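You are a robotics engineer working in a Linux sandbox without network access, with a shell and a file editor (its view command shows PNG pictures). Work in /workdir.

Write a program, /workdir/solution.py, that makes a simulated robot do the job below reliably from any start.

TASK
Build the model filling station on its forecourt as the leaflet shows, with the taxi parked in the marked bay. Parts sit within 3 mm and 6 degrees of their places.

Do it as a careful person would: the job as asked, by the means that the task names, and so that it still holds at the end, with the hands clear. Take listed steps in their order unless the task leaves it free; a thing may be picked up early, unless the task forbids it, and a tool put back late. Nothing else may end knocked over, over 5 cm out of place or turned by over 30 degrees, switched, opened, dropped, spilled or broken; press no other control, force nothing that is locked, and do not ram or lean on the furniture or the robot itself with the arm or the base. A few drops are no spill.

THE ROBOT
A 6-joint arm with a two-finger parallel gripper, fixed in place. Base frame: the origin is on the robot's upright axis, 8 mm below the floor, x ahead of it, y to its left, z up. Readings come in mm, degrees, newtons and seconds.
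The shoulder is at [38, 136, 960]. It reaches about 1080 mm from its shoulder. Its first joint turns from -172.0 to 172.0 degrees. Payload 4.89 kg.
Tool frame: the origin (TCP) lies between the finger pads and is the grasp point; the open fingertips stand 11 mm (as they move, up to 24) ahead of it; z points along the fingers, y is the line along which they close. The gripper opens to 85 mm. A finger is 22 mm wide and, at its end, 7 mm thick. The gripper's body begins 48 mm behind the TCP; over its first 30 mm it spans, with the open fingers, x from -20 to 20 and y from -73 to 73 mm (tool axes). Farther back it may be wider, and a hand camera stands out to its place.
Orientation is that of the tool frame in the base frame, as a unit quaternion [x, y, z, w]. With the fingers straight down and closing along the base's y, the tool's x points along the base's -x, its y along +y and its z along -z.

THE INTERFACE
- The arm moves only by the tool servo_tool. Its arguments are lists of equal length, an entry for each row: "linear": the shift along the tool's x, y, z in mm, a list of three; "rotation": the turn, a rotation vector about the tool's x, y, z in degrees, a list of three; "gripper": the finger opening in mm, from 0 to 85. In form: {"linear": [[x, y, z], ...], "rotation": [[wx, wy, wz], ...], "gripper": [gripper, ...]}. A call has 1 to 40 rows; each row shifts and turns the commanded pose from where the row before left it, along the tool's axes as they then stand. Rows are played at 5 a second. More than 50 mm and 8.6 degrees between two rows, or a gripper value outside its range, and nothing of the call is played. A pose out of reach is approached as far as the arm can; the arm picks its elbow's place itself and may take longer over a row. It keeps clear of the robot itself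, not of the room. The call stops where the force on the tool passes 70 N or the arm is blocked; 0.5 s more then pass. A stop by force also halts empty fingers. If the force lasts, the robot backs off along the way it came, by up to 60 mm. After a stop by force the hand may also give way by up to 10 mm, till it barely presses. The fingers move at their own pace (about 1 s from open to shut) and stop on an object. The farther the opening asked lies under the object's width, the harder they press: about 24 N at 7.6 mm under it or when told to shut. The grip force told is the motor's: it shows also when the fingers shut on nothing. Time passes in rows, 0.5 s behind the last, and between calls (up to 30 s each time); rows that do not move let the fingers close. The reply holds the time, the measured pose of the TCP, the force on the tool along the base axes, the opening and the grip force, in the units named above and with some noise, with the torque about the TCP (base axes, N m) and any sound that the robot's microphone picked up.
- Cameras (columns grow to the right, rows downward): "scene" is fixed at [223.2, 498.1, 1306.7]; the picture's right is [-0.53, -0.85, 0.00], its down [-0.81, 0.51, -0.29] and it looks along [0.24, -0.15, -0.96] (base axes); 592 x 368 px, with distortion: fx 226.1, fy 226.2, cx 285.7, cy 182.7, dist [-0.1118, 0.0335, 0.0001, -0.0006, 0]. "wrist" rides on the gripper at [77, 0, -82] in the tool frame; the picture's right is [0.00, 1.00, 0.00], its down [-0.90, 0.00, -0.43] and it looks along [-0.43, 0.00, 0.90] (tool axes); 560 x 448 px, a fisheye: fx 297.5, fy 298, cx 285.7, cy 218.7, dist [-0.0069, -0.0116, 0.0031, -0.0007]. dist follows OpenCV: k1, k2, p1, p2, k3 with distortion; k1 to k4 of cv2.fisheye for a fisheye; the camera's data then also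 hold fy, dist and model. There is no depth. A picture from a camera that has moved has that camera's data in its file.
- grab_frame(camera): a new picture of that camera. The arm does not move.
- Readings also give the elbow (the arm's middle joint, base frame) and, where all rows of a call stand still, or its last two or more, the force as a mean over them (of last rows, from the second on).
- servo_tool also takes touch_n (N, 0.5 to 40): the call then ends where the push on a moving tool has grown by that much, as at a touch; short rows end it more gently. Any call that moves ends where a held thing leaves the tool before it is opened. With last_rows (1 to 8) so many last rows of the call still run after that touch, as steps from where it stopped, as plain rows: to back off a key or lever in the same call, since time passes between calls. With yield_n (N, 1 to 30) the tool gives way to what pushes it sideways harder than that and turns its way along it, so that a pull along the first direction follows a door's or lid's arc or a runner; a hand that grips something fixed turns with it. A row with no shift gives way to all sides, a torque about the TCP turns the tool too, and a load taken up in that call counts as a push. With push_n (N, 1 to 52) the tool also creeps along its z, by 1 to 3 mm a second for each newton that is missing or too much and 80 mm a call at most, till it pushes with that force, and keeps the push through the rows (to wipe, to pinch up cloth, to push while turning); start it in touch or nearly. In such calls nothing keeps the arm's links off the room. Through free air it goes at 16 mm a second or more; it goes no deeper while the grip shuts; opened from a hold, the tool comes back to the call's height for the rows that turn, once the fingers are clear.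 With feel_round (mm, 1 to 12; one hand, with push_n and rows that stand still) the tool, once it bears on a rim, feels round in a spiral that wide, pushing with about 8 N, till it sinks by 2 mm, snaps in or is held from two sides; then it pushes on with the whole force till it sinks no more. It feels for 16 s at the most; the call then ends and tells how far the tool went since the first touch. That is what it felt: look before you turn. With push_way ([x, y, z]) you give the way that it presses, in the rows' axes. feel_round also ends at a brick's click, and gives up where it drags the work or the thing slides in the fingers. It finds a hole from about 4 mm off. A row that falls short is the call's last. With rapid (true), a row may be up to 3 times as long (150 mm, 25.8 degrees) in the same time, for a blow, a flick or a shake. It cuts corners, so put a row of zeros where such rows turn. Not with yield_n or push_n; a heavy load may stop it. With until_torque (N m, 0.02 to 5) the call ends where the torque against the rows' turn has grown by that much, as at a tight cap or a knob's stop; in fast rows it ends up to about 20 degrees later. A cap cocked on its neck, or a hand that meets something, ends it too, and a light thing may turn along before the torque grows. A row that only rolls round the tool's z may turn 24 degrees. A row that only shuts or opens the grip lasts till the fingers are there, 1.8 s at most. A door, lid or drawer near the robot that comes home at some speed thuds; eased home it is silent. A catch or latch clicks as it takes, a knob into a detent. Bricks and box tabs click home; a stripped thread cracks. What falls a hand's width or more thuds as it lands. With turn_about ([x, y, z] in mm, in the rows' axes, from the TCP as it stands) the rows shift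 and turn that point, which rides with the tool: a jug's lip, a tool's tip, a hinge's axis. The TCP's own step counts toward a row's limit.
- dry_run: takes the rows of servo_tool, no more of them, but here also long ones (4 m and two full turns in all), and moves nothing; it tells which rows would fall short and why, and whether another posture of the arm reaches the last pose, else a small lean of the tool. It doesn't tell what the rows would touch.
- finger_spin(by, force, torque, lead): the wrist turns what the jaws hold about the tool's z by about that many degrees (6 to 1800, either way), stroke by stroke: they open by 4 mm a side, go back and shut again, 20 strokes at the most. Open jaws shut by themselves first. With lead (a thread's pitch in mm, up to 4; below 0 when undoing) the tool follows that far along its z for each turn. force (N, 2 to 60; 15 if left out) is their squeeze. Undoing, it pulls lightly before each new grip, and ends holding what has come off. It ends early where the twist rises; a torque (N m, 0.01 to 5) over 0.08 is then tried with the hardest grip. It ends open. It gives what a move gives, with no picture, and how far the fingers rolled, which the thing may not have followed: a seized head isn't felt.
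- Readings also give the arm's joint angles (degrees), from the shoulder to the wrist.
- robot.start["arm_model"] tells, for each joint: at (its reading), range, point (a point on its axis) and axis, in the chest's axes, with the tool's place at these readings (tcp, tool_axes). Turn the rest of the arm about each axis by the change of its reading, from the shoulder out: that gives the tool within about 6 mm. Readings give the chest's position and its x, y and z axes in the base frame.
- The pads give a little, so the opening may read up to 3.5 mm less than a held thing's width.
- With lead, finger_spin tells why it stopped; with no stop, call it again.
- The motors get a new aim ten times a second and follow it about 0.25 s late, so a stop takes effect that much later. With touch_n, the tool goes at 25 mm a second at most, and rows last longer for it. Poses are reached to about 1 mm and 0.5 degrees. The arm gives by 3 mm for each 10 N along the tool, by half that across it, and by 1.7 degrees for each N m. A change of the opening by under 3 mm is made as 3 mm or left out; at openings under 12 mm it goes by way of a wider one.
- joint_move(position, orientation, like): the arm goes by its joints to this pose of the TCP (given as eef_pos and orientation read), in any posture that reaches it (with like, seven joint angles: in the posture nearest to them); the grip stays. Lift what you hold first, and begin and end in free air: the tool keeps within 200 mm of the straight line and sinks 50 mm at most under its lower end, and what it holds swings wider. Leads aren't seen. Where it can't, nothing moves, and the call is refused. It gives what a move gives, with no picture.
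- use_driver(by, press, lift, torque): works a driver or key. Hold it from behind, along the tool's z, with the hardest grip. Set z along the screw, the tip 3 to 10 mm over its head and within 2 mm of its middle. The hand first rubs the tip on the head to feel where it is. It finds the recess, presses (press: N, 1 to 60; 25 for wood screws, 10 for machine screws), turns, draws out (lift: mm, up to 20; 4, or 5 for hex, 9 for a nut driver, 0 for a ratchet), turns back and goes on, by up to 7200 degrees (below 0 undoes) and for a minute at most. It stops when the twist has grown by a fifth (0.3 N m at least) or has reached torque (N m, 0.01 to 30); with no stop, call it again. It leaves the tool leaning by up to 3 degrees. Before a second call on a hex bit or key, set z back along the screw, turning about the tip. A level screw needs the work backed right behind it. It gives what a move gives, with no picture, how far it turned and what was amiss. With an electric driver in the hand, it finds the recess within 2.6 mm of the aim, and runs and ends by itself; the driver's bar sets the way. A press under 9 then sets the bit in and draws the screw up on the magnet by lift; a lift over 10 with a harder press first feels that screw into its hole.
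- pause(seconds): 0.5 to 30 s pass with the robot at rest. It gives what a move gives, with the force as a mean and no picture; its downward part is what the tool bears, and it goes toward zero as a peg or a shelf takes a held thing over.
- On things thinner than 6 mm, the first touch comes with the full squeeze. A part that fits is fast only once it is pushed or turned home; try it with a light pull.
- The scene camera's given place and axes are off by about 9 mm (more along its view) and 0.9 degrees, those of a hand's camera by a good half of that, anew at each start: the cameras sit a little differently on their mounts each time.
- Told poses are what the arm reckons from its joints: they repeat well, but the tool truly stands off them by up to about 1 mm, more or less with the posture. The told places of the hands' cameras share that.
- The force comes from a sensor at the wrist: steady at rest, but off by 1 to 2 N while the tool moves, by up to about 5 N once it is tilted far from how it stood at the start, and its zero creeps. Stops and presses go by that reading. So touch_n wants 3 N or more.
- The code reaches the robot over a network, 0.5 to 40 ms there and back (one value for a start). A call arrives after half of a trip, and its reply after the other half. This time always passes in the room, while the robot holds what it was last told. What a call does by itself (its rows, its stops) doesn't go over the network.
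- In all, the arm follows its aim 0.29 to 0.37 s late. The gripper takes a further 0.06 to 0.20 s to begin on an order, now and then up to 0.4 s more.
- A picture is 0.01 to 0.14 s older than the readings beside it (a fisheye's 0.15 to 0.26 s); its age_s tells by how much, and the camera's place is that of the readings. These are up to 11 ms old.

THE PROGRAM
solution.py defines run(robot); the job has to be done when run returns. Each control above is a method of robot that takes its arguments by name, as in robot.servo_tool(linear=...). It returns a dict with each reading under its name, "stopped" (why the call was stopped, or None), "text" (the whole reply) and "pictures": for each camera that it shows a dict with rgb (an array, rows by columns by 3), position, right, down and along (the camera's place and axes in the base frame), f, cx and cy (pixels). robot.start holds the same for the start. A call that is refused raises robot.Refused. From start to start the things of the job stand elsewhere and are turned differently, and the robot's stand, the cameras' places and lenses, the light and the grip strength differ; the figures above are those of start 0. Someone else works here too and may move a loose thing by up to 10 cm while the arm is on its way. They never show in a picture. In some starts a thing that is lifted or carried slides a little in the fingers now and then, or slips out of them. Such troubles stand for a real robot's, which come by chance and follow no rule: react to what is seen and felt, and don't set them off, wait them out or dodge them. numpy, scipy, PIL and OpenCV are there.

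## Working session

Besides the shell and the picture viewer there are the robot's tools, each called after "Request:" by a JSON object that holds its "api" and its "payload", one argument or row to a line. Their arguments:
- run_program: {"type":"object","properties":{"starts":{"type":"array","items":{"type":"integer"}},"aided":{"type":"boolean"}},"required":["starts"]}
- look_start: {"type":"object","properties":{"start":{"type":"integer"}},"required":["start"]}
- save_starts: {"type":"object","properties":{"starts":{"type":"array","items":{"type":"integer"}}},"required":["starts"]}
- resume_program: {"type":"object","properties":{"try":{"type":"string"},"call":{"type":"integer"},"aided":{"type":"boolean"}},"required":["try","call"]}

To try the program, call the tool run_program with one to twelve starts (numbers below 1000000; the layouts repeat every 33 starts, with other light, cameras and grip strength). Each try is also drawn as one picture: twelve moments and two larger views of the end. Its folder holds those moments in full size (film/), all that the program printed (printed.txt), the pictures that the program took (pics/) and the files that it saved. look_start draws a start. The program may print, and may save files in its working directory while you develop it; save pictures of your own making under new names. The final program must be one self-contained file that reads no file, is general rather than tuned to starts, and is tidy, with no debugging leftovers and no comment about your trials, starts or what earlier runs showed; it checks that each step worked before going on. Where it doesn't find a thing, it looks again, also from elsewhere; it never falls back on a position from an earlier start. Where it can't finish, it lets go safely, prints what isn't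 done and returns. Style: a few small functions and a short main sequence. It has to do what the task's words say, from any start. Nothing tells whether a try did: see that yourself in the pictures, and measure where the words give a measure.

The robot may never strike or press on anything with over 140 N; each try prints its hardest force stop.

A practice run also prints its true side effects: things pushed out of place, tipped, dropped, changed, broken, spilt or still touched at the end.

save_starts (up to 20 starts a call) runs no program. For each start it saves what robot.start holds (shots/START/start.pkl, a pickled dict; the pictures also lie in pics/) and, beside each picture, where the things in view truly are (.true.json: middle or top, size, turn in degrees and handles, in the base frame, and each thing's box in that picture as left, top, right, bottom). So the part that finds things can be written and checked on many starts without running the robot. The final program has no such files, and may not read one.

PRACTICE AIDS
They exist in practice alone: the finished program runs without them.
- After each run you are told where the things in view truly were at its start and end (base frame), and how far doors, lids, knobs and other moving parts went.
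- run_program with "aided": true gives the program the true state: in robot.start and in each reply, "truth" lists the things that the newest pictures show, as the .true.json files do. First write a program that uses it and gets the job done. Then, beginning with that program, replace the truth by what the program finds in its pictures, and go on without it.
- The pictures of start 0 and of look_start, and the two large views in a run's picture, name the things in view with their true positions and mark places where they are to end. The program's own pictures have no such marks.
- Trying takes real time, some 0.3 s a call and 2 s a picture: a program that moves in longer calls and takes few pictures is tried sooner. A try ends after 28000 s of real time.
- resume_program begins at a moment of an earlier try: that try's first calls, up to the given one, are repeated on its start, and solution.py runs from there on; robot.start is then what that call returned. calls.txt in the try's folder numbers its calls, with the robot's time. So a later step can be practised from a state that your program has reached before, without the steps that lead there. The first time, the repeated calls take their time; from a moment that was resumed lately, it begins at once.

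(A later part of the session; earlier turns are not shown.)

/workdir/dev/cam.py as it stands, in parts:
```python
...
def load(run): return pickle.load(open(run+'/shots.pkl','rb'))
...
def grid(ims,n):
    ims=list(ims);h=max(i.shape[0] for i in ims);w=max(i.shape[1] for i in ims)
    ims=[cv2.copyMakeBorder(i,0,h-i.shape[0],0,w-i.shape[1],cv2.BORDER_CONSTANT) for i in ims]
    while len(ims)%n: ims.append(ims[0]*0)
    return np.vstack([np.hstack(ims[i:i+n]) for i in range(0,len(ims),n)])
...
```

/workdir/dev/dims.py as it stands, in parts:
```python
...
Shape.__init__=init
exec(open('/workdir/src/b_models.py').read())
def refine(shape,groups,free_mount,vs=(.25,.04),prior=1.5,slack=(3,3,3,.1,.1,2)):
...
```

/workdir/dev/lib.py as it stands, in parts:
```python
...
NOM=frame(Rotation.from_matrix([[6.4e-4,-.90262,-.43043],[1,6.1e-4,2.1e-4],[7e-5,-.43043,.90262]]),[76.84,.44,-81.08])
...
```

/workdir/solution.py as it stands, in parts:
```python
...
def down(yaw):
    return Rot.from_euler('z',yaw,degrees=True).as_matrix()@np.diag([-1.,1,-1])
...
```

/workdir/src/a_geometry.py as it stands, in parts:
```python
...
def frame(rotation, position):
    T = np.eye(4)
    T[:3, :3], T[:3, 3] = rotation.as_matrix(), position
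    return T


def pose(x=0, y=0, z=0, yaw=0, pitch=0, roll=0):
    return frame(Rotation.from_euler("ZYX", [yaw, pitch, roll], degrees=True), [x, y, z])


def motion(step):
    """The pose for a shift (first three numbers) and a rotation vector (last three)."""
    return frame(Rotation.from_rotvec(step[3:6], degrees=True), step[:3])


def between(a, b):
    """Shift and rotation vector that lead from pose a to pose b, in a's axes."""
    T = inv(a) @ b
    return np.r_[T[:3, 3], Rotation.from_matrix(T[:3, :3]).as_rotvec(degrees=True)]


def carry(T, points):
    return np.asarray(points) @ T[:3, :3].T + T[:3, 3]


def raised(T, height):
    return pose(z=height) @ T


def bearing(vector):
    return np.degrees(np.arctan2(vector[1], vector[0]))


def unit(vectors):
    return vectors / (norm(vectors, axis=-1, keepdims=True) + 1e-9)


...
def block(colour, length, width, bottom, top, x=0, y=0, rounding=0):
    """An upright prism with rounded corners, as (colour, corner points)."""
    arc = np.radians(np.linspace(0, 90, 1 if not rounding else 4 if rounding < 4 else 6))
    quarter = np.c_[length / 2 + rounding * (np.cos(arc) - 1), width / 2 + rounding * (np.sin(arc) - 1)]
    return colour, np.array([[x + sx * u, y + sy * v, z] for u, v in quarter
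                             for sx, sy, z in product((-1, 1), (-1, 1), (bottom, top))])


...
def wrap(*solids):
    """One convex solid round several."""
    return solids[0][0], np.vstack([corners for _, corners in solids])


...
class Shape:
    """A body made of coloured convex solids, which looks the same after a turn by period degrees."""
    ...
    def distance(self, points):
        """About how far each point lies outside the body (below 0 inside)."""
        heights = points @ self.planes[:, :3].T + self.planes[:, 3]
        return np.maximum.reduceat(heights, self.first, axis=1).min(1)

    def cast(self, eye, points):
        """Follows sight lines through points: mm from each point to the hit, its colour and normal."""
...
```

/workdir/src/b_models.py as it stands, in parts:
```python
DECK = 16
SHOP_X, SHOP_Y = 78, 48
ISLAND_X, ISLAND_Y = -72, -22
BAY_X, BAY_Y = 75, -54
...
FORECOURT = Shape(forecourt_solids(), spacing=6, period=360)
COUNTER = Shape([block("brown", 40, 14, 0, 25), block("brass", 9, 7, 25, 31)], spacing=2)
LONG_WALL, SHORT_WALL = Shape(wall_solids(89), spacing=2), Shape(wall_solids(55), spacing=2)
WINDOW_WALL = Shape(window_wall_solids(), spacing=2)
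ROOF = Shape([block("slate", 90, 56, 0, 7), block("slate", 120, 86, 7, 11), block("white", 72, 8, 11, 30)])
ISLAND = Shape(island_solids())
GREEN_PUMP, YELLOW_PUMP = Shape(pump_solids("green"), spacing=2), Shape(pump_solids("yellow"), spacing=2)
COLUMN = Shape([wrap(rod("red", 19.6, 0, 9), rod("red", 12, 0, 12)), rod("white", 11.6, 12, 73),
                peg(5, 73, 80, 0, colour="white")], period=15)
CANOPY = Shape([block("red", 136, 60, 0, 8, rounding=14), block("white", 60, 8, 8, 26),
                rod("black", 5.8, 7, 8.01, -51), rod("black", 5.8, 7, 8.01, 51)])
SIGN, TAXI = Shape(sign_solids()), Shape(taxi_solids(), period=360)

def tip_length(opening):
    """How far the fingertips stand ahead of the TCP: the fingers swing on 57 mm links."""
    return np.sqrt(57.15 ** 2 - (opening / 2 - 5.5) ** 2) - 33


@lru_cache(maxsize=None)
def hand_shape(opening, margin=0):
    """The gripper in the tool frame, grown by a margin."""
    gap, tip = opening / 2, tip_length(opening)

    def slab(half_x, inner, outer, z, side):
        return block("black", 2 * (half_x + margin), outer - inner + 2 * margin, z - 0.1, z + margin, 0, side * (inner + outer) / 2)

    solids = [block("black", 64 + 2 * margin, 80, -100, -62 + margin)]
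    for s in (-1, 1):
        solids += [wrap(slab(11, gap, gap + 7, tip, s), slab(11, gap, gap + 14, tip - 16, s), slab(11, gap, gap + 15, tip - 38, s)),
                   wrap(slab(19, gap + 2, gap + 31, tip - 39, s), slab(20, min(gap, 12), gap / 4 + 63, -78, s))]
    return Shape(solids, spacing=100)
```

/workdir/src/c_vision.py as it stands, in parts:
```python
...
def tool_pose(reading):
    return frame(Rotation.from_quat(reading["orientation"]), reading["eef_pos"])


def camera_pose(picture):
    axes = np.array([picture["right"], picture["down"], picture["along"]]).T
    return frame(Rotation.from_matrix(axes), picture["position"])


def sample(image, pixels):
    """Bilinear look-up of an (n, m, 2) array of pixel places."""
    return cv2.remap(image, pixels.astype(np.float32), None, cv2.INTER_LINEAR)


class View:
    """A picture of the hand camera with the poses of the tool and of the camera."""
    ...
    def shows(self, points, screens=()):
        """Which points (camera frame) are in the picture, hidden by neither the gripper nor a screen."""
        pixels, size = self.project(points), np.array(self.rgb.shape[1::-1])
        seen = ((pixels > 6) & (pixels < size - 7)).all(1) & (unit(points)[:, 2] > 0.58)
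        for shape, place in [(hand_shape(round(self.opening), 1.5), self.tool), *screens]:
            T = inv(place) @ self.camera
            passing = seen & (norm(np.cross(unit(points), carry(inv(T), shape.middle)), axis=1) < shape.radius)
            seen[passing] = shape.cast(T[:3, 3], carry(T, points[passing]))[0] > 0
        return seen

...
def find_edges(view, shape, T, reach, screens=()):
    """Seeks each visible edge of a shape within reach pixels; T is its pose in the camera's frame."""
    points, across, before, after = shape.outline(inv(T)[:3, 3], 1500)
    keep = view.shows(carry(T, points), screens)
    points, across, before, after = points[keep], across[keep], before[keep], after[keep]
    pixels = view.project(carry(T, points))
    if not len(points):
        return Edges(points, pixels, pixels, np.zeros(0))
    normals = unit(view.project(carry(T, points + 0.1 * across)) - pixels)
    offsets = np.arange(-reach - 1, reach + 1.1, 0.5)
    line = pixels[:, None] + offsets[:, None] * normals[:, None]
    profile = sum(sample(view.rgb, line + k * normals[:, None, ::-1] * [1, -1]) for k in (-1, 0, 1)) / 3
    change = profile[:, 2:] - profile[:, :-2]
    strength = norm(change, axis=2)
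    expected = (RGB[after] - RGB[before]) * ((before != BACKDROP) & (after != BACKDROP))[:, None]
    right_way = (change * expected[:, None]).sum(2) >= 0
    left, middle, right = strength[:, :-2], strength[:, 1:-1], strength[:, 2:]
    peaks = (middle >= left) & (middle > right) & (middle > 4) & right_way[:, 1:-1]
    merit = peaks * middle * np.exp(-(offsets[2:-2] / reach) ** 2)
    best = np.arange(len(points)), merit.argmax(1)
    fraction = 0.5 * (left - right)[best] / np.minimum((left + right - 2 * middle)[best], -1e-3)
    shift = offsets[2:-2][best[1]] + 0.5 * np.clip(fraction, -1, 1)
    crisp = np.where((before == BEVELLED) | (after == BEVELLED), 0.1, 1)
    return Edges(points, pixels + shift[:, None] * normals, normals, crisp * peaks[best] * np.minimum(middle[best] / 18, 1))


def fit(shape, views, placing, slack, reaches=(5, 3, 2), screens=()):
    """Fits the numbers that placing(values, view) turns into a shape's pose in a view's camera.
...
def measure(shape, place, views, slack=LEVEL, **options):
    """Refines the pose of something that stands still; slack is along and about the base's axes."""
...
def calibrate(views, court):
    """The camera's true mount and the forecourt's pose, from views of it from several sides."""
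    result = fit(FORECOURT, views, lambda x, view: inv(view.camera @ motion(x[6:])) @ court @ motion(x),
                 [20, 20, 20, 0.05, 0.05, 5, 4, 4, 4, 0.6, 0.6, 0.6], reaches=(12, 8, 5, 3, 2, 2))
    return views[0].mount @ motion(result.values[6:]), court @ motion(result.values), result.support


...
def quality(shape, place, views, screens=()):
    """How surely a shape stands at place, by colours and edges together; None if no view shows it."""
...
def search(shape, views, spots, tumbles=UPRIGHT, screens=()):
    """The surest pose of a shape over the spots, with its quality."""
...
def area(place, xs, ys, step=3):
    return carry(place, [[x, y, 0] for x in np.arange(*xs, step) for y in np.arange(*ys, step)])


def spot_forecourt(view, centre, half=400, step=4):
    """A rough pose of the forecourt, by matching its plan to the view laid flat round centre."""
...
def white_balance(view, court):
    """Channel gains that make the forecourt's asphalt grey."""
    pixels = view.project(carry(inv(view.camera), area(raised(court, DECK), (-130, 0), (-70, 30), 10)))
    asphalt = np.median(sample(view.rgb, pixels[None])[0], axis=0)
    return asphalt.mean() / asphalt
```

```bash
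cd /workdir && python3 - <<'E'
import re
p='src/b_models.py'; s=open(p).read()
i=s.index('def tip_length')
s=s[:i]+'''def tip_length(opening):
    """How far the fingertips stand ahead of the TCP: the fingers swing on 57 mm links."""
    return np.sqrt(57.15 ** 2 - (opening / 2 - 5.5) ** 2) - 33


@lru_cache(maxsize=None)
def hand_shape(opening, margin=0, with_wrist=True):
    """The gripper in the tool frame, grown by a margin."""
    gap, tip = opening / 2, tip_length(opening)

    def slab(half_x, inner, outer, z, side):
        return block("black", 2 * (half_x + margin), outer - inner + 2 * margin, z - 0.1, z + margin, 0, side * (inner + outer) / 2)

    solids = [block("black", 72 + 2 * margin, 80, -100, -61 + margin)]
    for s in (-1, 1):
        solids += [wrap(slab(11, gap, gap + 7, tip, s), slab(11, gap, gap + 13, tip - 16, s), slab(11, gap, gap + 15, tip - 38, s)),
                   wrap(slab(14, gap + 2, gap + 20, tip - 38, s), slab(19, gap / 2, gap + 32, tip - 47, s),
                        slab(20, min(gap, 12), 68, -80, s))]
    if with_wrist:
        solids += [rod("black", 90, -290, -100), block("black", 60, 40, -115, -68, 65)]
    return Shape(solids, spacing=8)
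'''
open(p,'w').write(s)
p='src/c_vision.py'; s=open(p).read()
s=s.replace("hand_shape(round(self.opening), 1.5)","hand_shape(round(self.opening), 1.5, False)")
s=s.replace('''    profile = sum(sample(view.rgb, line + k * normals[:, None, ::-1] * [1, -1]) for k in (-1, 0, 1)) / 3
    change = profile[:, 2:] - profile[:, :-2]
    strength = norm(change, axis=2)
''','''    lanes = np.array([sample(view.rgb, line + k * normals[:, None, ::-1] * [1, -1]) for k in (-1, 0, 1)])
    change = (lanes[:, :, 2:] - lanes[:, :, :-2]).mean(0)
    strength = norm(change, axis=2)
    parallel = norm(lanes[2] - lanes[0], axis=2)[:, 1:-1] < 0.5 * strength + 1
''').replace("(middle > 4) & right_way[:, 1:-1]","(middle > 4) & (right_way & parallel)[:, 1:-1]")
s+='''

def mat_bearing(picture):
    """The rough bearing of the green mat from the robot, by a picture of the scene camera."""
    r, g, b = np.log(cv2.blur(picture["rgb"], (5, 5)) + 20.0).transpose(2, 0, 1)
    rows, columns = np.nonzero(cv2.erode(np.uint8((g > r + 0.1) & (g > b)), np.ones((5, 5))))
    if not len(rows):
        return bearing(picture["position"])
    ray = camera_pose(picture)[:3, :3] @ [np.median(columns) - picture["cx"], np.median(rows) - picture["cy"], picture["f"]]
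    return bearing(picture["position"] + ray * (DESK_HEIGHT - picture["position"][2]) / ray[2])
'''
open(p,'w').write(s)
E
cat > src/d_arm.py <<'E'


# ---------------------------------------------------------------- the arm

SHOULDER = np.array([60, 0, 960])
STRETCH, WRIST_OFFSET, WRIST_LINK, HAND_LENGTH = 810, 134, 100, 242
DESK_HEIGHT = 740
WIDE = 85


class Trouble(Exception):
    """A step did not work."""


def upright_tool(point):
    """The tool at a point with its fingers down and its last joint in the middle of its range."""
    ahead = (point - SHOULDER)[:2]
    return pose(*point, bearing(ahead) - np.degrees(np.arcsin(min(WRIST_OFFSET / norm(ahead), 1))), 180)


def forearm_end(tool):
    wrist = upright_tool(carry(tool, [0, 0, -HAND_LENGTH]))
    side = wrist[:3, 1]
    return wrist[:3, 3] - WRIST_OFFSET * side - WRIST_LINK * unit(np.cross(tool[:3, 2], side))


def wrist_turn(tool):
    """The rotation vector that leads from the upright tool to this one."""
    return between(upright_tool(carry(tool, [0, 0, -HAND_LENGTH])), tool)[3:]


def reachable(tool):
    return 250 < norm(forearm_end(tool) - SHOULDER) < STRETCH and norm(wrist_turn(tool)) < 160 and tool[2, 2] < -0.4


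class Arm:
    """Moves the tool to poses, works the gripper and takes pictures with the hand camera."""

    def __init__(self, robot):
        self.robot, self.reading, self.jaws = robot, robot.start, WIDE
        self.aim, self.gains = tool_pose(robot.start), np.ones(3)
        self.mount = self.told_mount = inv(self.aim) @ camera_pose(robot.start["pictures"]["wrist"])

    def play(self, rows, **options):
        """Sends rows of shift and turn; False if the arm was stopped."""
        for first in range(0, len(rows), 40):
            some = np.array(rows[first:first + 40])
            self.reading = self.robot.servo_tool(linear=some[:, :3].tolist(), rotation=some[:, 3:].tolist(),
                                                 gripper=[float(self.jaws)] * len(some), **options)
            if self.reading["stopped"]:
                note("   stop:", self.reading["stopped"], self.reading["contact_force"]) if not options else 0  #D
                self.aim = tool_pose(self.reading)
                return False
        return True

    def move(self, *targets, pace=35, **options):
        """Goes straight from target to target, at pace mm a row."""
        rows = []
        for target, length in zip(targets, np.broadcast_to(pace, len(targets))):
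            step = between(self.aim, target)
            count = int(max(norm(step[:3]) / length, norm(step[3:]) / 8)) + 1
            rows += [np.r_[step[:3] @ motion(step * n / count)[:3, :3], step[3:]] / count for n in range(count)]
            self.aim = target
        return self.play(rows, **options)

    def settle(self, target):
        """Goes to a pose close by with a run-up, since the arm ignores very short steps."""
        return self.move(pose(2, 2, 2) @ target, target, target, target)

    def grip(self, opening):
        self.jaws = min(opening, WIDE)
        self.play(np.zeros((3, 6)))

    def snap(self):
        """A picture, once the arm has come to rest."""
        self.reading = self.robot.pause(seconds=0.8)
        picture = self.robot.grab_frame(camera="wrist")["pictures"]["wrist"]
        self.aim = camera_pose(picture) @ inv(self.told_mount)
        return View(picture, self.aim, self.reading["opening"], self.mount, self.gains)
E
cat > src/e_site.py <<'E'


# ---------------------------------------------------------------- the kit and the desk

Grip = namedtuple("Grip", "centre width depth")
Hold = namedtuple("Hold", "tool width")


def pinch(width, z, depth=10, x=0, yaw=0, roll=0):
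    """A grip across a part's y (before yaw and roll), with the fingertips depth beyond (x, 0, z)."""
    return Grip(pose(x, 0, z, yaw, roll=roll), width, depth)


# Name, shape, seat on the forecourt, how deep it goes into its seat, and grips in order of preference.
LEAFLET = [
    ("shop counter", COUNTER, pose(SHOP_X, 52, DECK), 6.5, [pinch(14, 18, 7), pinch(40, 18, 7, yaw=90)]),
    ("window wall", WINDOW_WALL, pose(SHOP_X, SHOP_Y - 31, DECK), 54, [pinch(5, 53)]),
    ("long wall", LONG_WALL, pose(SHOP_X, SHOP_Y + 31, DECK), 54, [pinch(5, 50)]),
    ("left short wall", SHORT_WALL, pose(SHOP_X - 48, SHOP_Y, DECK, 90), 54, [pinch(5, 50)]),
    ("right short wall", SHORT_WALL, pose(SHOP_X + 48, SHOP_Y, DECK, 90), 54, [pinch(5, 50)]),
    ("roof", ROOF, pose(SHOP_X, SHOP_Y, DECK + 55), 7, [pinch(8, 23), pinch(72, 23, yaw=90)]),
    ("pump island", ISLAND, pose(ISLAND_X, ISLAND_Y, DECK), 6.5, [pinch(30, 4, 2)]),
    ("green pump", GREEN_PUMP, pose(ISLAND_X - 17, ISLAND_Y, DECK + 8), 6.5, [pinch(14, 25), pinch(20, 25, yaw=90)]),
    ("yellow pump", YELLOW_PUMP, pose(ISLAND_X + 17, ISLAND_Y, DECK + 8), 6.5, [pinch(14, 25), pinch(20, 25, yaw=90)]),
    ("left column", COLUMN, pose(ISLAND_X - 51, ISLAND_Y, DECK + 8), 7, [pinch(12, 55, 15)]),
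    ("right column", COLUMN, pose(ISLAND_X + 51, ISLAND_Y, DECK + 8), 7, [pinch(12, 55, 15)]),
    ("canopy", CANOPY, pose(ISLAND_X, ISLAND_Y, DECK + 81), 7, [pinch(8, 19, 9), pinch(60, 19, 9, yaw=90)]),
    ("pole sign", SIGN, pose(-110, 68, DECK), 6.5, [pinch(8, 77, 13), pinch(34, 77, 13, yaw=90)]),
    ("taxi", TAXI, pose(BAY_X, BAY_Y - 0.5, DECK), 0, [pinch(39, 15, 6)]),
]


class Part:
    def __init__(self, name, shape, seat, sink, grips):
        self.name, self.shape, self.seat, self.sink, self.grips = name, shape, seat, sink, grips
        self.place, self.fitted = None, False


HEADROOM = 135


class Desk:
    """What is known of the work: the forecourt's pose, the parts, and what the hand holds."""

    def __init__(self, robot):
        self.arm, self.parts = Arm(robot), [Part(*entry) for entry in LEAFLET]
        self.court = self.origin = pose(z=DESK_HEIGHT)
        self.held = self.hold = None

    def things(self, but=None):
        """Shape and pose of all that stands on the desk."""
        return [(FORECOURT, self.court)] + [
            (part.shape, self.court @ part.seat if part.fitted else part.place) for part in self.parts
            if part.place is not None and part not in (but, self.held)]

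    def lifted(self, tool):
        """A tool pose raised so far that the hand and its load pass over everything."""
        points = hand_shape(self.arm.jaws).corners
        if self.held:
            points = np.vstack([points, carry(inv(self.hold.tool), self.held.shape.corners)])
        return raised(tool, max(0, self.origin[2, 3] + HEADROOM - carry(tool, points)[:, 2].min()))

    def travel(self, target):
        """Goes up, across and down to a pose, turning the wrist through the middle of its range."""
        ends = [np.r_[T[:3, 3], wrist_turn(T), carry(T, [0, 0, -HAND_LENGTH])] for T in (self.arm.aim, target)]
        way = [pose(*step[:3] - step[6:]) @ upright_tool(step[6:]) @ motion([0, 0, 0, *step[3:6]])
               for step in np.linspace(*ends, 2 + int(norm(ends[1] - ends[0]) / 150))]
        if not self.arm.move(*map(self.lifted, way), target):
            raise Trouble(f"the arm was stopped on its way ({self.arm.reading['stopped']})")

    def look(self, point, distance, turn=0, pitch=28):
        """A picture of a point, from a side given by turn and pitch degrees off straight down."""
        heading = bearing(point - SHOULDER)
        for lean, back in product(np.linspace(0, 1, 9), range(distance, 500, 10)):
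            camera = pose(*point, heading + turn * (1 - lean / 2), 180 - pitch - 30 * lean) @ pose(z=-back, yaw=90)
            tool = camera @ inv(self.arm.told_mount)
            if reachable(tool) and np.allclose(self.lifted(tool), tool):
                self.travel(tool)
                return self.arm.snap()
        raise Trouble("it is too far away to be looked at")

    def clearance(self, shape, place, things):
        """The least gap between a shape and the mat, the leaflet behind the forecourt or one of the things."""
        x, y, z = carry(inv(self.origin) @ place, shape.points).T
        gaps = [z.min(), np.maximum(120 + 0.45 * z - y, abs(x) - 250).min()]
        for other, T in things:
            relative = inv(place) @ T
            if shape.distance(carry(relative, [other.middle]))[0] < other.radius + 10:
                gaps += [shape.distance(carry(relative, other.points)).min(), other.distance(carry(inv(relative), shape.points)).min()]
        return min(gaps)


# ---------------------------------------------------------------- finding things

SURE = 0.4


def sight_forecourt(desk, point):
    """Seeks the forecourt in one picture taken from high over a point."""
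    view = desk.look(point, 420)
    court, support = measure(FORECOURT, spot_forecourt(view, point), [view], [20, 20, 20, 0.01, 0.01, 5], reaches=(10, 6, 4, 2))
    note("forecourt", support)  #D
    if support > 0.7:
        desk.court = desk.origin = court
    return support > 0.7


def find_forecourt(desk):
    """Finds the forecourt, and on it the hand camera's true mount and colour cast."""
    arm = desk.arm
    heading = mat_bearing(arm.robot.start["pictures"]["scene"])
    for turn in (0, 20, -20, 45, -45, 70, -70):
        if sight_forecourt(desk, carry(pose(yaw=heading + turn), [850, 0, DESK_HEIGHT])):
            views = [desk.look(carry(desk.court, [0, -30, DECK]), *side)
                     for side in ((380, 0, 25), (230, 75, 35), (230, 0, 55), (230, -75, 35), (200, 0, 20))]
            mount, court, support = calibrate(views, desk.court)
            note("calibrated", support, between(arm.mount, mount))  #D
            if support > 0.65:
                arm.mount, arm.gains = mount, white_balance(views[-1], court)
                desk.court = desk.origin = court
                return
    raise Trouble("the forecourt was not found")


def floor_spots(desk, centre, half):
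    """Points of a square round centre at the height of what a part would rest on there."""
    spots = area(pose(*centre[:2], desk.origin[2, 3] + 2, bearing(desk.origin[:3, 0])), (-half, half), (-half, half))
    spots[(abs(carry(inv(desk.court), spots))[:, :2] < [150, 100]).all(1), 2] += DECK - 2
    return spots


def survey(desk):
    """Looks over the desk on both sides of the forecourt and notes where each loose part seems to be."""
    sides = []
    for x in (-320, 320):
        points = [carry(desk.origin, [x, y, 0]) for y in (-220, 0)]
        sides.append(([desk.look(point, 300, turn) for point, turn in zip(points, (-15, 15))],
                      np.vstack([floor_spots(desk, point, 170) for point in points])))
    loose = sorted((part for part in desk.parts if not part.fitted), key=lambda part: -part.shape.radius)
    for part in loose:
        part.place = None
    for part in loose:
        mark, place = max((search(part.shape, views, spots, screens=desk.things()) for views, spots in sides), key=lambda entry: entry[0])
        part.place = place if mark > SURE / 2 else None
        note("survey", part.name, mark, error(desk, part))  #D


def inspect(desk, part):
    """Looks closely at where a part is thought to be, and round about; True if it is there."""
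    for _ in range(2):
        middle, screens = carry(part.place, part.shape.middle), desk.things(part)
        views = [desk.look(middle, 180, turn, 30) for turn in (-40, 40)]
        place, _ = measure(part.shape, part.place, views, [3, 3, 3, 0.01, 0.01, 3], screens=screens)
        found = [((quality(part.shape, place, views, screens) or 0) + 0.03, place),
                 search(part.shape, views, floor_spots(desk, middle, 15), screens=screens)]
        if max(mark for mark, _ in found) < SURE:
            found.append(search(part.shape, views, floor_spots(desk, middle, 130), screens=screens))
        mark, part.place = max(found, key=lambda entry: entry[0])
        note("inspect", part.name, np.array([m for m, _ in found]), error(desk, part))  #D
        if mark < SURE / 2:
            break
        if mark > SURE and norm(carry(part.place, part.shape.middle) - middle) < 30:
            return views
    part.place = None
    return None


def locate(desk, part):
    """Close pictures of a part, whose place is then known."""
    views = part.place is not None and inspect(desk, part)
    if not views:
        survey(desk)
        views = part.place is not None and inspect(desk, part)
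    if not views:
        raise Trouble("it was not found")
    return views


def likenesses(shape, place):
    """The poses in which a shape looks the same as at place."""
    return [place @ pose(yaw=yaw) for yaw in range(0, 360, shape.period)]


def is_seated(desk, part):
    misses = [between(seat, part.place) for seat in likenesses(part.shape, desk.court @ part.seat)]
    turn = 10 if part.shape is COLUMN else 4
    return any(norm(miss[:3]) < 2.3 and norm(miss[3:]) < turn for miss in misses)


# ---------------------------------------------------------------- planning holds

def holds(part, leans):
    """The ways to hold a part, as poses of the tool in its frame."""
    for lean, grip, shallower in product(leans, part.grips, (0, 4, 8)):
        for turn, flip in product(range(0, 180, part.shape.period), (0, 180)):
            beyond = grip.depth - shallower - tip_length(grip.width)
            yield Hold(pose(yaw=turn) @ grip.centre @ pose(pitch=180 + lean) @ pose(z=beyond, yaw=flip), grip.width)


def ease(desk, part, place, hold, play):
    """How freely the hand, open by play, holds a part at place; below 0 if it cannot."""
    tool = place @ hold.tool
    if not (reachable(tool) and reachable(raised(tool, desk.origin[2, 3] + HEADROOM - place[2, 3]))):
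        return -1
    hand = hand_shape(min(hold.width + play, WIDE))
    if desk.clearance(hand, tool, desk.things(part) + [(part.shape, place)]) < 0.5:
        return -1
    return min(desk.clearance(hand, raised(tool, 5), desk.things(part)), 5) + 4 - norm(wrist_turn(tool)) / 40


def plan(desk, part, goals, leans):
    """A hold and a goal such that the part can be taken where it is and put there, or None."""
    options = []
    for rank, hold in enumerate(holds(part, leans)):
        taking = ease(desk, part, part.place, hold, 14)
        if taking > 0:
            putting, goal = max(((ease(desk, part, goal, hold, 7), goal) for goal in goals), key=lambda entry: entry[0])
            if putting > 0:
                options.append((min(taking, putting) + 0.1 * (taking + putting), hold, goal))
        if options and (rank + 1) % (2 * len(range(0, 180, part.shape.period))) == 0:
            return max(options, key=lambda entry: entry[0])[1:]
    return None


def spare_places(desk, part):
    """Upright poses of a part on free ground well within reach."""
    spots = [desk.court @ pose(BAY_X, BAY_Y - 10, DECK), desk.origin @ pose(0, -250), desk.origin @ pose(0, -180)]
    places = [spot @ pose(yaw=yaw) for spot in spots for yaw in range(0, 360, 30)]
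    return [place for place in places if desk.clearance(part.shape, raised(place, 8), desk.things(part)) > 7]


# ---------------------------------------------------------------- handling

def pick(desk, part, hold, views):
    """Takes a part, after a last look from just above it."""
    arm = desk.arm
    arm.jaws = min(hold.width + 14, WIDE)
    back = pose(z=carry(inv(hold.tool), part.shape.corners)[:, 2].min() - tip_length(hold.width) - 8)
    desk.travel(part.place @ hold.tool @ back)
    view, screens = arm.snap(), desk.things(part)
    part.place, _ = measure(part.shape, part.place, views + [view], [2, 2, 2, 0.01, 0.01, 2], screens=screens)
    mark = quality(part.shape, part.place, [view], screens)
    note("last look", mark, error(desk, part))  #D
    if mark is not None and mark < SURE / 2:
        raise Trouble("it has been moved")
    tool = part.place @ hold.tool
    arm.settle(tool @ back)
    if not arm.move(tool, tool, tool, pace=4, touch_n=6):
        arm.move(tool @ back)
        raise Trouble("the fingers met something")
    arm.grip(0)
    desk.held, desk.hold = part, hold
    note("gripped", arm.reading["opening"], arm.reading["finger_force"], arm.reading["contact_force"], between(tool, tool_pose(arm.reading)))  #D
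    check_grip(desk)
    arm.move(raised(tool, 25), pace=5)


def check_grip(desk):
    if not -4 < desk.arm.reading["opening"] - desk.hold.width < 3:
        raise Trouble("it is not in the fingers")


def watch_load(desk):
    """Measures, in one picture, how the held part sits in the fingers and where the forecourt is."""
    view, shape = desk.arm.snap(), desk.held.shape
    check_grip(desk)
    pads, before = pose(z=tip_length(desk.hold.width) - 8), inv(desk.hold.tool)

    def slid(values):
        return pads @ motion(values) @ inv(pads) @ before

    result = fit(shape, [view], lambda values, _: inv(view.mount) @ slid(values), [0.05, 0.05, 0.03, 0.02, 0.05, 0.05])
    loose = fit(shape, [view], lambda values, _: inv(view.mount) @ slid(values), [3, 0.1, 3, 0.05, 3, 0.1], reaches=(14, 9, 5, 3, 2))
    note("load", result.values, result.support, "loose", loose.values, loose.support, in_hand(desk))  #D
    if loose.support > result.support + 0.1:
        result = loose
    desk.hold = Hold(inv(slid(result.values)), desk.hold.width)
    screens = desk.things()[1:] + [(shape, view.tool @ slid(result.values))]
    court, support = measure(FORECOURT, desk.court, [view], [1, 1, 0.3, 0.001, 0.001, 0.3], screens=screens)
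    note("court", between(desk.court, court)[[0, 1, 2, 5]], support)  #D
    if support < 0.4:
        raise Trouble("the forecourt is not where it was")
    desk.court = court


PROBES = [(0, 0)] + [(radius * np.cos(angle), radius * np.sin(angle)) for radius, count in ((0.7, 6), (1.4, 12))
                     for angle in np.linspace(0, 2 * np.pi, count, endpoint=False)]


def lower(desk, goal, sink):
    """Carries the held part to a goal (in the forecourt's frame) and feels it down into it."""
    arm = desk.arm

    def tool(height, x=0, y=0):
        return desk.court @ pose(x, y, height) @ goal @ desk.hold.tool

    desk.travel(desk.lifted(tool(sink)))
    watch_load(desk)
    arm.move(tool(sink + 8), pace=15)
    watch_load(desk)
    for x, y in PROBES:
        arm.settle(tool(sink + 3, x, y))
        heights = [sink - 3, 3, -4] if sink > 10 else [-4]
        arm.move(*[tool(height, x, y) for height in heights], pace=[0.7, 4, 0.7][:len(heights)], touch_n=5)
        miss = between(tool(0, x, y), tool_pose(arm.reading))
        note("probe", np.array([x, y]), miss, arm.reading["contact_force"], arm.reading["torque"], bool(arm.reading["stopped"]))  #D
        check_grip(desk)
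        if arm.reading["eef_pos"][2] - tool(0)[2, 3] < 2.5:
            return
    raise Trouble("it does not go into its seat")


def release(desk):
    """Lets go of the held part where it is and backs away from it."""
    arm, part, hold = desk.arm, desk.held, desk.hold
    part.place = tool_pose(arm.reading) @ inv(hold.tool)
    arm.grip(max(hold.width + 6, 13))
    desk.held = desk.hold = None
    arm.move(arm.aim @ pose(z=-60), pace=10)
    arm.jaws = WIDE


def fit_part(desk, part):
    """Brings a part to its seat, until a close look shows that it sits there."""
    for _ in range(5):
        try:
            views = locate(desk, part)
            part.fitted = is_seated(desk, part)
            if part.fitted:
                return
            direct = plan(desk, part, likenesses(part.shape, desk.court @ part.seat), [0])
            move = direct or plan(desk, part, spare_places(desk, part), [0, 15, -15, 30, -30, 45, -45])
            if not move:
                raise Trouble("there is no way to take it")
            goal = inv(desk.court) @ move[1]
            note("plan", bool(direct), move[0].width, wrist_turn(part.place @ move[0].tool), wrist_turn(move[1] @ move[0].tool))  #D
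            pick(desk, part, move[0], views)
            lower(desk, goal, part.sink if direct else 0)
        except Trouble as trouble:
            print(f"{part.name}: {trouble}")
        if desk.held:
            release(desk)
    raise Trouble(f"the {part.name} could not be fitted")


def draw_forecourt_near(desk):
    """Pulls the forecourt in by a corner post, if some seat is beyond the upright hand's reach."""
    def in_reach(shift):
        return all(reachable(upright_tool(carry(desk.court, [*part.seat[:2, 3] - [0, shift], HEADROOM + 85]))) for part in desk.parts)

    shift = next((shift for shift in range(0, 120, 5) if in_reach(shift)), 120)
    note("pull", shift)  #D
    if shift:
        arm, post = desk.arm, pose(SHOP_X - 48, SHOP_Y - 36, 68, 90, 165)
        arm.jaws = 40
        desk.travel(desk.court @ post @ pose(z=-40))
        arm.move(desk.court @ post, pace=5, touch_n=6)
        arm.grip(0)
        desk.court = desk.court @ pose(y=-shift)
        arm.move(desk.court @ post, desk.court @ post, pace=5, touch_n=20)
        arm.grip(40)
        arm.move(arm.aim @ pose(z=-40))
        arm.jaws = WIDE
        view = desk.look(carry(desk.court, [0, -30, DECK]), 250)
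        desk.court, support = measure(FORECOURT, desk.court, [view], reaches=(10, 6, 4, 2))
        note("pulled", between(desk.origin, desk.court), support)  #D


def run(robot):
    desk = Desk(robot)
    try:
        find_forecourt(desk)
        survey(desk)
        draw_forecourt_near(desk)
        for part in desk.parts:
            fit_part(desk, part)
    except (Trouble, robot.Refused) as trouble:
        print(f"Stopped: {trouble}.")
    missing = [part.name for part in desk.parts if not part.fitted]
    print("Not done: " + ", ".join(missing) if missing else "The filling station is built and the taxi is parked.")
E
cat > dev/harness.py <<'E'


import pickle, time, traceback
np.set_printoptions(suppress=True, precision=2, linewidth=200)
LOG, NOTES, TRUTH = [], [], {}
NAMES = {'shop counter':COUNTER,'long wall':LONG_WALL,'window wall':WINDOW_WALL,'short wall':SHORT_WALL,'shop roof':ROOF,'pump island':ISLAND,'green pump':GREEN_PUMP,'yellow pump':YELLOW_PUMP,'canopy column':COLUMN,'forecourt canopy':CANOPY,'pole sign':SIGN,'model taxi':TAXI}
def note(*a):
    NOTES.append(f"[{len(LOG)}] " + " ".join(f"{x:.2f}" if isinstance(x, (float, np.floating)) else " ".join(str(x).split()) for x in a))
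def _err(shape, place):
    if place is None: return None
    c = carry(place, shape.middle)
    T = [t for t in TRUTH.get('t') or [] if NAMES.get(t['name']) is shape]
    if not T: return ''
    t = min(T, key=lambda t: norm(c - t['centre']))
    return f"err{np.round(c - t['centre'], 1)} {(bearing(place[:3, 0]) - t['yaw'] - 90 * (t['name'] == 'short wall') + shape.period / 2) % shape.period - shape.period / 2:.1f} tilt {t['tilt']}"
def error(desk, part): return _err(part.shape, part.place)
def in_hand(desk): return _err(desk.held.shape, desk.arm.aim @ inv(desk.hold.tool))
class Recorder:
    def __init__(s, robot): s.r, s.start, s.Refused = robot, robot.start, robot.Refused
    def __getattr__(s, name):
        def call(**kw):
            r = getattr(s.r, name)(**kw)
            k = dict(r); k['pictures'] = {c: {a: b for a, b in p.items() if a != 'rgb'} for c, p in (r.get('pictures') or {}).items()}
            LOG.append((name, kw, k))
            if name == 'grab_frame': TRUTH['t'] = r.get('truth')
            return r
        return call
_run, _print = run, print
def print(*a):
    note("PRINT", *a); _print(*a)
def run(robot):
    t = time.process_time()
    try: _run(Recorder(robot))
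    except Exception: print(traceback.format_exc()[-900:])
    finally:
        note("cpu", time.process_time() - t)
        if not getattr(robot, 'replay', False):
            pickle.dump((robot.start, LOG), open('log.pkl', 'wb')); open('notes.txt', 'w').write("\n".join(NOTES) + "\n")
E
cat > build.sh <<'E'
#!/bin/bash
cd /workdir
if [ "$1" = final ]; then cat src/*.py | grep -v '#D$' > solution.py; else cat src/*.py dev/harness.py $1 > solution.py; fi
python3 -c "exec(open('solution.py').read())" && wc -l solution.py
E
chmod +x build.sh && ./build.sh && cd dev && python3 - <<'E'
from lib import *
T=pose(100,200,740,30,180-28)@pose(z=-200,yaw=90)@inv(NOM); print(T)
st=pickle.load(open('../shots/0/start.pkl','rb')); T=tool_pose(st); print(forearm_end(T)-[0,0,960],wrist_turn(T))
E
python3 t5.py
```

```text
1056 solution.py
[[ -0.87  -0.5    0.04  88.48]
 [ -0.5    0.87   0.02 192.79]
 [ -0.04   0.    -1.   838.95]
 [  0.     0.     0.     1.  ]]
[332.81  44.93 319.6 ] [0.   0.   9.24]
1 court 0.76 [-0.96 -2.34 -2.84  0.92] 0.6 | roof 0.66 taxi 0.47 wall 0.61 wall 0.77 wall 0.58 wall 0.58 coun 0.54 cano 0.67 isla 0.83 sign 0.39 colu 0.66 colu 0.6 pump 0.07 BAD [-0.61  2.52 -1.73] 39 pump 0.32 BAD [-0.35  0.57 -1.89] 1 t 14.1
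2 court 0.82 [-2.24 -4.09  6.19 -0.15] 0.6 | roof 0.69 taxi 0.47 wall 0.57 wall 0.72 wall 0.57 wall 0.51 coun 0.53 cano 0.6 isla 0.82 sign 0.54 colu 0.67 colu 0.6 pump 0.36 pump 0.35 t 13.8
3 court 0.77 [ 6.66  5.77  9.6  -0.19] 0.6 | roof 0.58 taxi 0.45 wall 0.6 wall 0.7 wall 0.56 wall 0.53 coun 0.48 cano 0.6 isla 0.81 sign 0.61 colu 0.72 colu 0.65 pump 0.29 pump 0.28 BAD [-0.66  0.87 -2.28] 4 t 13.5
5 court 0.77 [ 2.39 -2.68 -0.99  0.21] 0.5 | roof 0.66 taxi 0.52 wall 0.61 wall 0.76 wall 0.57 wall 0.43 coun 0.45 cano 0.6 isla 0.8 sign 0.46 colu 0.62 colu 0.62 pump 0.15 BAD [ 0.58  0.45 -1.47] 34 pump 0.26 t 11.5
6 court 0.76 [ 6.82 -0.63  4.87 -0.29] 0.5 | roof 0.69 taxi 0.41 wall 0.6 wall 0.71 wall 0.61 wall 0.59 coun 0.46 cano 0.69 isla 0.79 sign 0.57 colu 0.68 colu 0.61 pump 0.35 pump 0.37 t 11.9
8 court 0.78 [ 2.92 -1.34 -5.01 -0.21] 0.5 | roof 0.56 taxi 0.5 wall 0.57 wall 0.65 wall 0.46 wall 0.31 BAD [-160.25   25.77    2.55] 88 coun 0.51 cano 0.59 isla 0.81 sign 0.4 colu 0.67 colu 0.6 pump 0.28 pump 0.29 t 12.0
9 court 0.76 [-3.36 -0.54  8.38 -0.21] 0.5 | roof 0.68 taxi 0.47 wall 0.54 wall 0.74 wall 0.62 wall 0.44 coun 0.51 cano 0.47 isla 0.8 sign 0.53 colu 0.55 colu 0.54 pump 0.31 pump 0.27 t 12.3
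12 court 0.78 [ 1.36 -2.    8.46 -0.63] 0.5 | roof 0.68 taxi 0.47 wall 0.56 wall 0.62 wall 0.54 wall 0.49 coun 0.49 cano 0.6 isla 0.68 sign 0.34 colu 0.64 colu 0.59 pump 0.07 BAD [-0.24  1.86 -2.04] 32 pump 0.25 BAD [-0.5   0.41 -2.13] 1 t 12.1
14 court 0.77 [-6.4   2.25 -3.29  0.22] 0.5 | roof 0.69 taxi 0.47 wall 0.38 wall 0.68 wall 0.6 wall 0.51 coun 0.54 cano 0.67 isla 0.83 sign 0.55 colu 0.66 colu 0.6 pump 0.31 pump 0.34 t 11.1
```

```bash
cd /workdir && sed -i 's/^SURE = 0.4/SURE = 0.25/; s/support > 0.7/support > 0.6/; s/support > 0.65/support > 0.6/' src/e_site.py && ./build.sh
```

```text
1056 solution.py
```

Request:
{"api": "run_program", "payload": {
  "starts": [0],
  "aided": true
}}

```text
start 0: the program ran to its end; ended at 927 s after 507 calls; force stops 0; side effects: none; picture: runs/008_start0/film.png
truly, at the start (base frame, mm): model forecourt middle [590.0, 554.0, 783.0], turned -43.0 degrees; shop counter middle [774.0, 175.0, 767.0], turned 165.0 degrees; long wall middle [739.0, 358.0, 783.0], turned -45.0 degrees; window wall middle [696.0, 316.0, 783.0], turned -45.0 degrees; short wall middle [618.0, 281.0, 783.0], turned -45.0 degrees; short wall middle [660.0, 238.0, 783.0], turned -45.0 degrees; shop roof middle [807.0, 246.0, 767.0], turned -45.0 degrees; pump island middle [309.0, 643.0, 760.0], turned -49.0 degrees; green pump middle [263.0, 562.0, 777.0], turned -33.0 degrees; yellow pump middle [206.0, 619.0, 777.0], turned -53.0 degrees; canopy column middle [211.0, 736.0, 792.0], turned -45.0 degrees; canopy column middle [150.0, 676.0, 792.0], turned -45.0 degrees; forecourt canopy middle [366.0, 704.0, 765.0], turned -42.0 degrees; pole sign middle [439.0, 759.0, 795.0], turned 106.0 degrees; model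 taxi middle [676.0, 134.0, 769.0], turned -51.0 degrees; blue parts tray middle [710.0, 231.0, 755.0], turned -45.0 degrees
truly, at the end (base frame, mm): model forecourt middle [589.0, 554.0, 783.0], turned -43.0 degrees; shop counter middle [682.0, 539.0, 779.0], turned 137.0 degrees; window wall middle [658.0, 513.0, 795.0], turned -43.0 degrees; short wall middle [644.0, 569.0, 795.0], turned -43.0 degrees; shop roof middle [680.0, 536.0, 835.0], turned -43.0 degrees; pump island middle [522.0, 587.0, 772.0], turned 137.0 degrees; green pump middle [509.0, 599.0, 798.0], turned 137.0 degrees; yellow pump middle [534.0, 575.0, 798.0], turned 137.0 degrees; canopy column middle [559.0, 552.0, 813.0], turned -86.0 degrees; canopy column middle [485.0, 622.0, 813.0], turned -62.0 degrees; forecourt canopy middle [522.0, 587.0, 860.0], turned 137.0 degrees; pole sign middle [555.0, 679.0, 811.0], turned -43.0 degrees; model taxi middle [608.0, 462.0, 781.0], turned -43.0 degrees; blue parts tray middle [710.0, 231.0, 755.0], turned -45.0 degrees; model filling station leaflet middle [770.0, 713.0, 881.0], turned -41.0 degrees; blue parts tray middle [274.0, 672.0, 755.0], turned -45.0 degrees
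pump island: it has been moved
right column: it does not go into its seat
The filling station is built and the taxi is parked.
```

```bash
cd /workdir && cut -c1-170 runs/008_start0/notes.txt
```

```text
cut: runs/008_start0/notes.txt: No such file or directory
```

View /workdir/runs/008_start0/film.png

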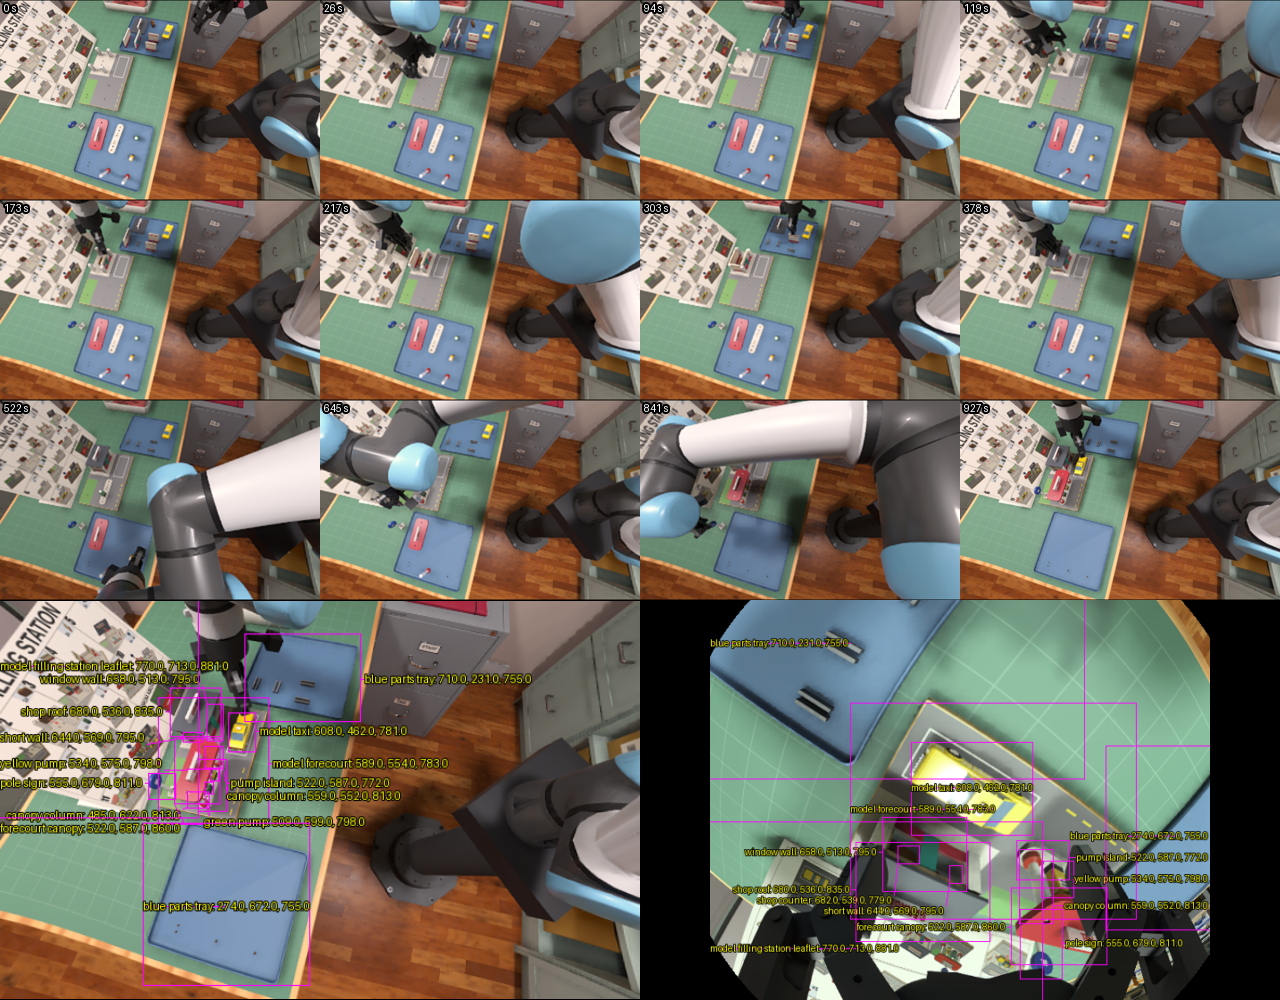

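```bash
cd /workdir && ls -la runs/008_start0 && ls runs/008_start0/pics | wc -l && ls runs/008_start0/pics | tail -4; tail -3 runs/008_start0/calls.txt; grep -c grab runs/008_start0/calls.txt
```

```text
total 1804
drwxr-xr-x  4 agent agent    4096 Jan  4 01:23 .
drwxr-xr-x 17 agent agent    4096 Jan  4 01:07 ..
-rw-r--r--  1 agent agent   10939 Jan  1  1970 calls.txt
drwxr-xr-x  2 agent agent    4096 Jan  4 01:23 film
-rw-r--r--  1 agent agent 1750843 Jan  1  1970 film.png
drwxr-xr-x  2 agent agent   12288 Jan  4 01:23 pics
-rw-r--r--  1 agent agent     127 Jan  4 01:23 printed.txt
-rw-r--r--  1 agent agent   51199 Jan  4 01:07 solution.py
230
554_wrist.json
554_wrist.png
557_wrist.json
557_wrist.png
505 925.5 s servo_tool
506 926.9 s pause
507 926.9 s grab_frame
113
```

```bash
cd /workdir && sed -i "s/if not getattr(robot, 'replay', False):/if type(robot).__name__ != 'Replay':/" dev/harness.py && cat > dev/mp.py <<'E'
import sys,glob,cv2,numpy as np
from cam import grid
fs=sorted(glob.glob(f'/workdir/runs/{sys.argv[1]}/pics/*_wrist.png'),key=lambda f:int(f.split('/')[-1].split('_')[0]))[1:]
idx=eval(sys.argv[2]); n=int(sys.argv[3]); k=float(sys.argv[4])
ims=[]
for i in idx:
    im=cv2.resize(cv2.imread(fs[i])[::-1,::-1],None,fx=k,fy=k,interpolation=cv2.INTER_AREA); cv2.putText(im,str(i),(5,20),0,.7,(0,255,255),2); ims.append(im)
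cv2.imwrite('/workdir/dev/m.png',grid(ims,n))
E
cd dev && python3 mp.py 008_start0 "[12,14,19,21,35,47,49,54,55,57,61,63,68,70,84,98,99,105,110,111]" 5 .65
```

```text
(no output)
```

View /workdir/dev/m.png

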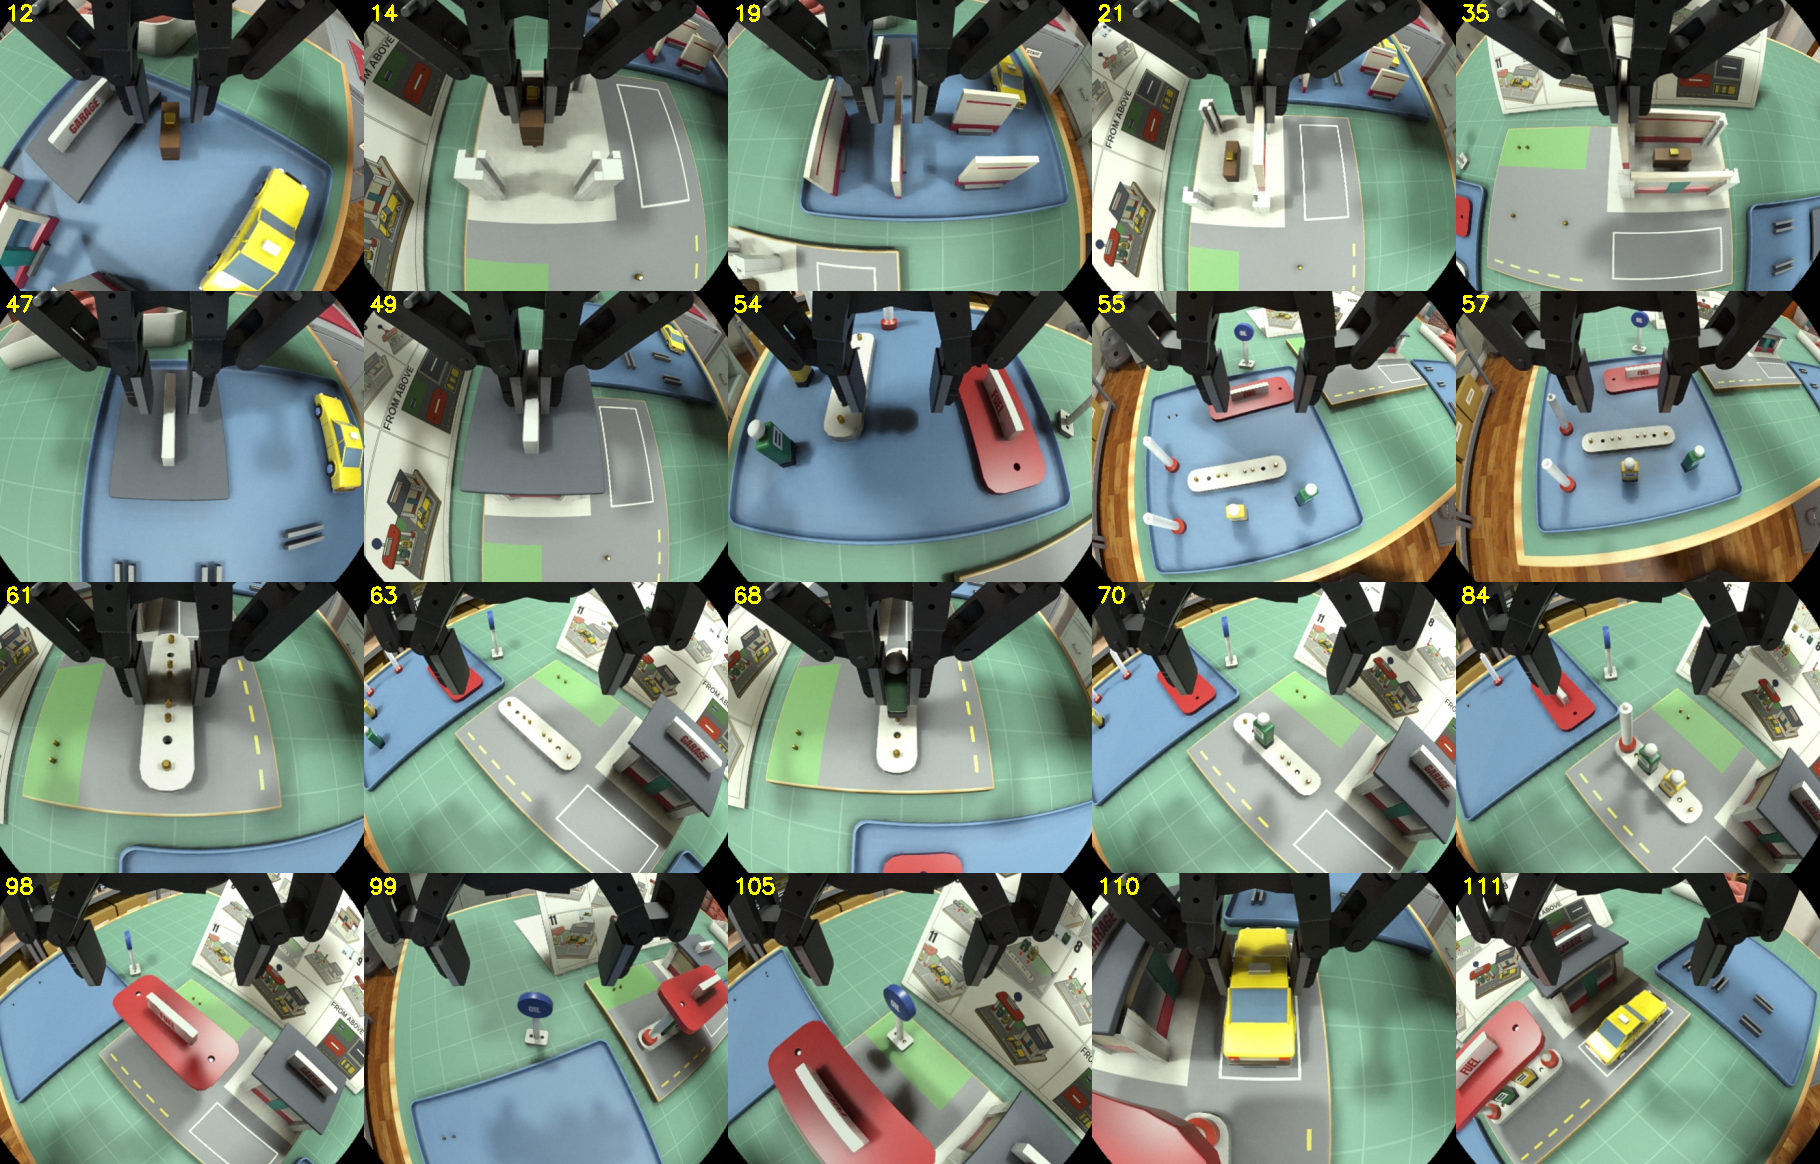

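```bash
cd /workdir && python3 - <<'E'
p='src/e_site.py'; s=open(p).read()
s=s.replace("""            if reachable(tool) and np.allclose(self.lifted(tool), tool):
                self.travel(tool)""","""            if reachable(tool) and np.allclose(self.lifted(tool), tool):
                self.travel(tool)""")
s=s.replace("""        heading = bearing(point - SHOULDER)
""","""        heading, self.arm.jaws = bearing(point - SHOULDER), WIDE
""")
open(p,'w').write(s)
E
./build.sh
```

```text
1056 solution.py
```

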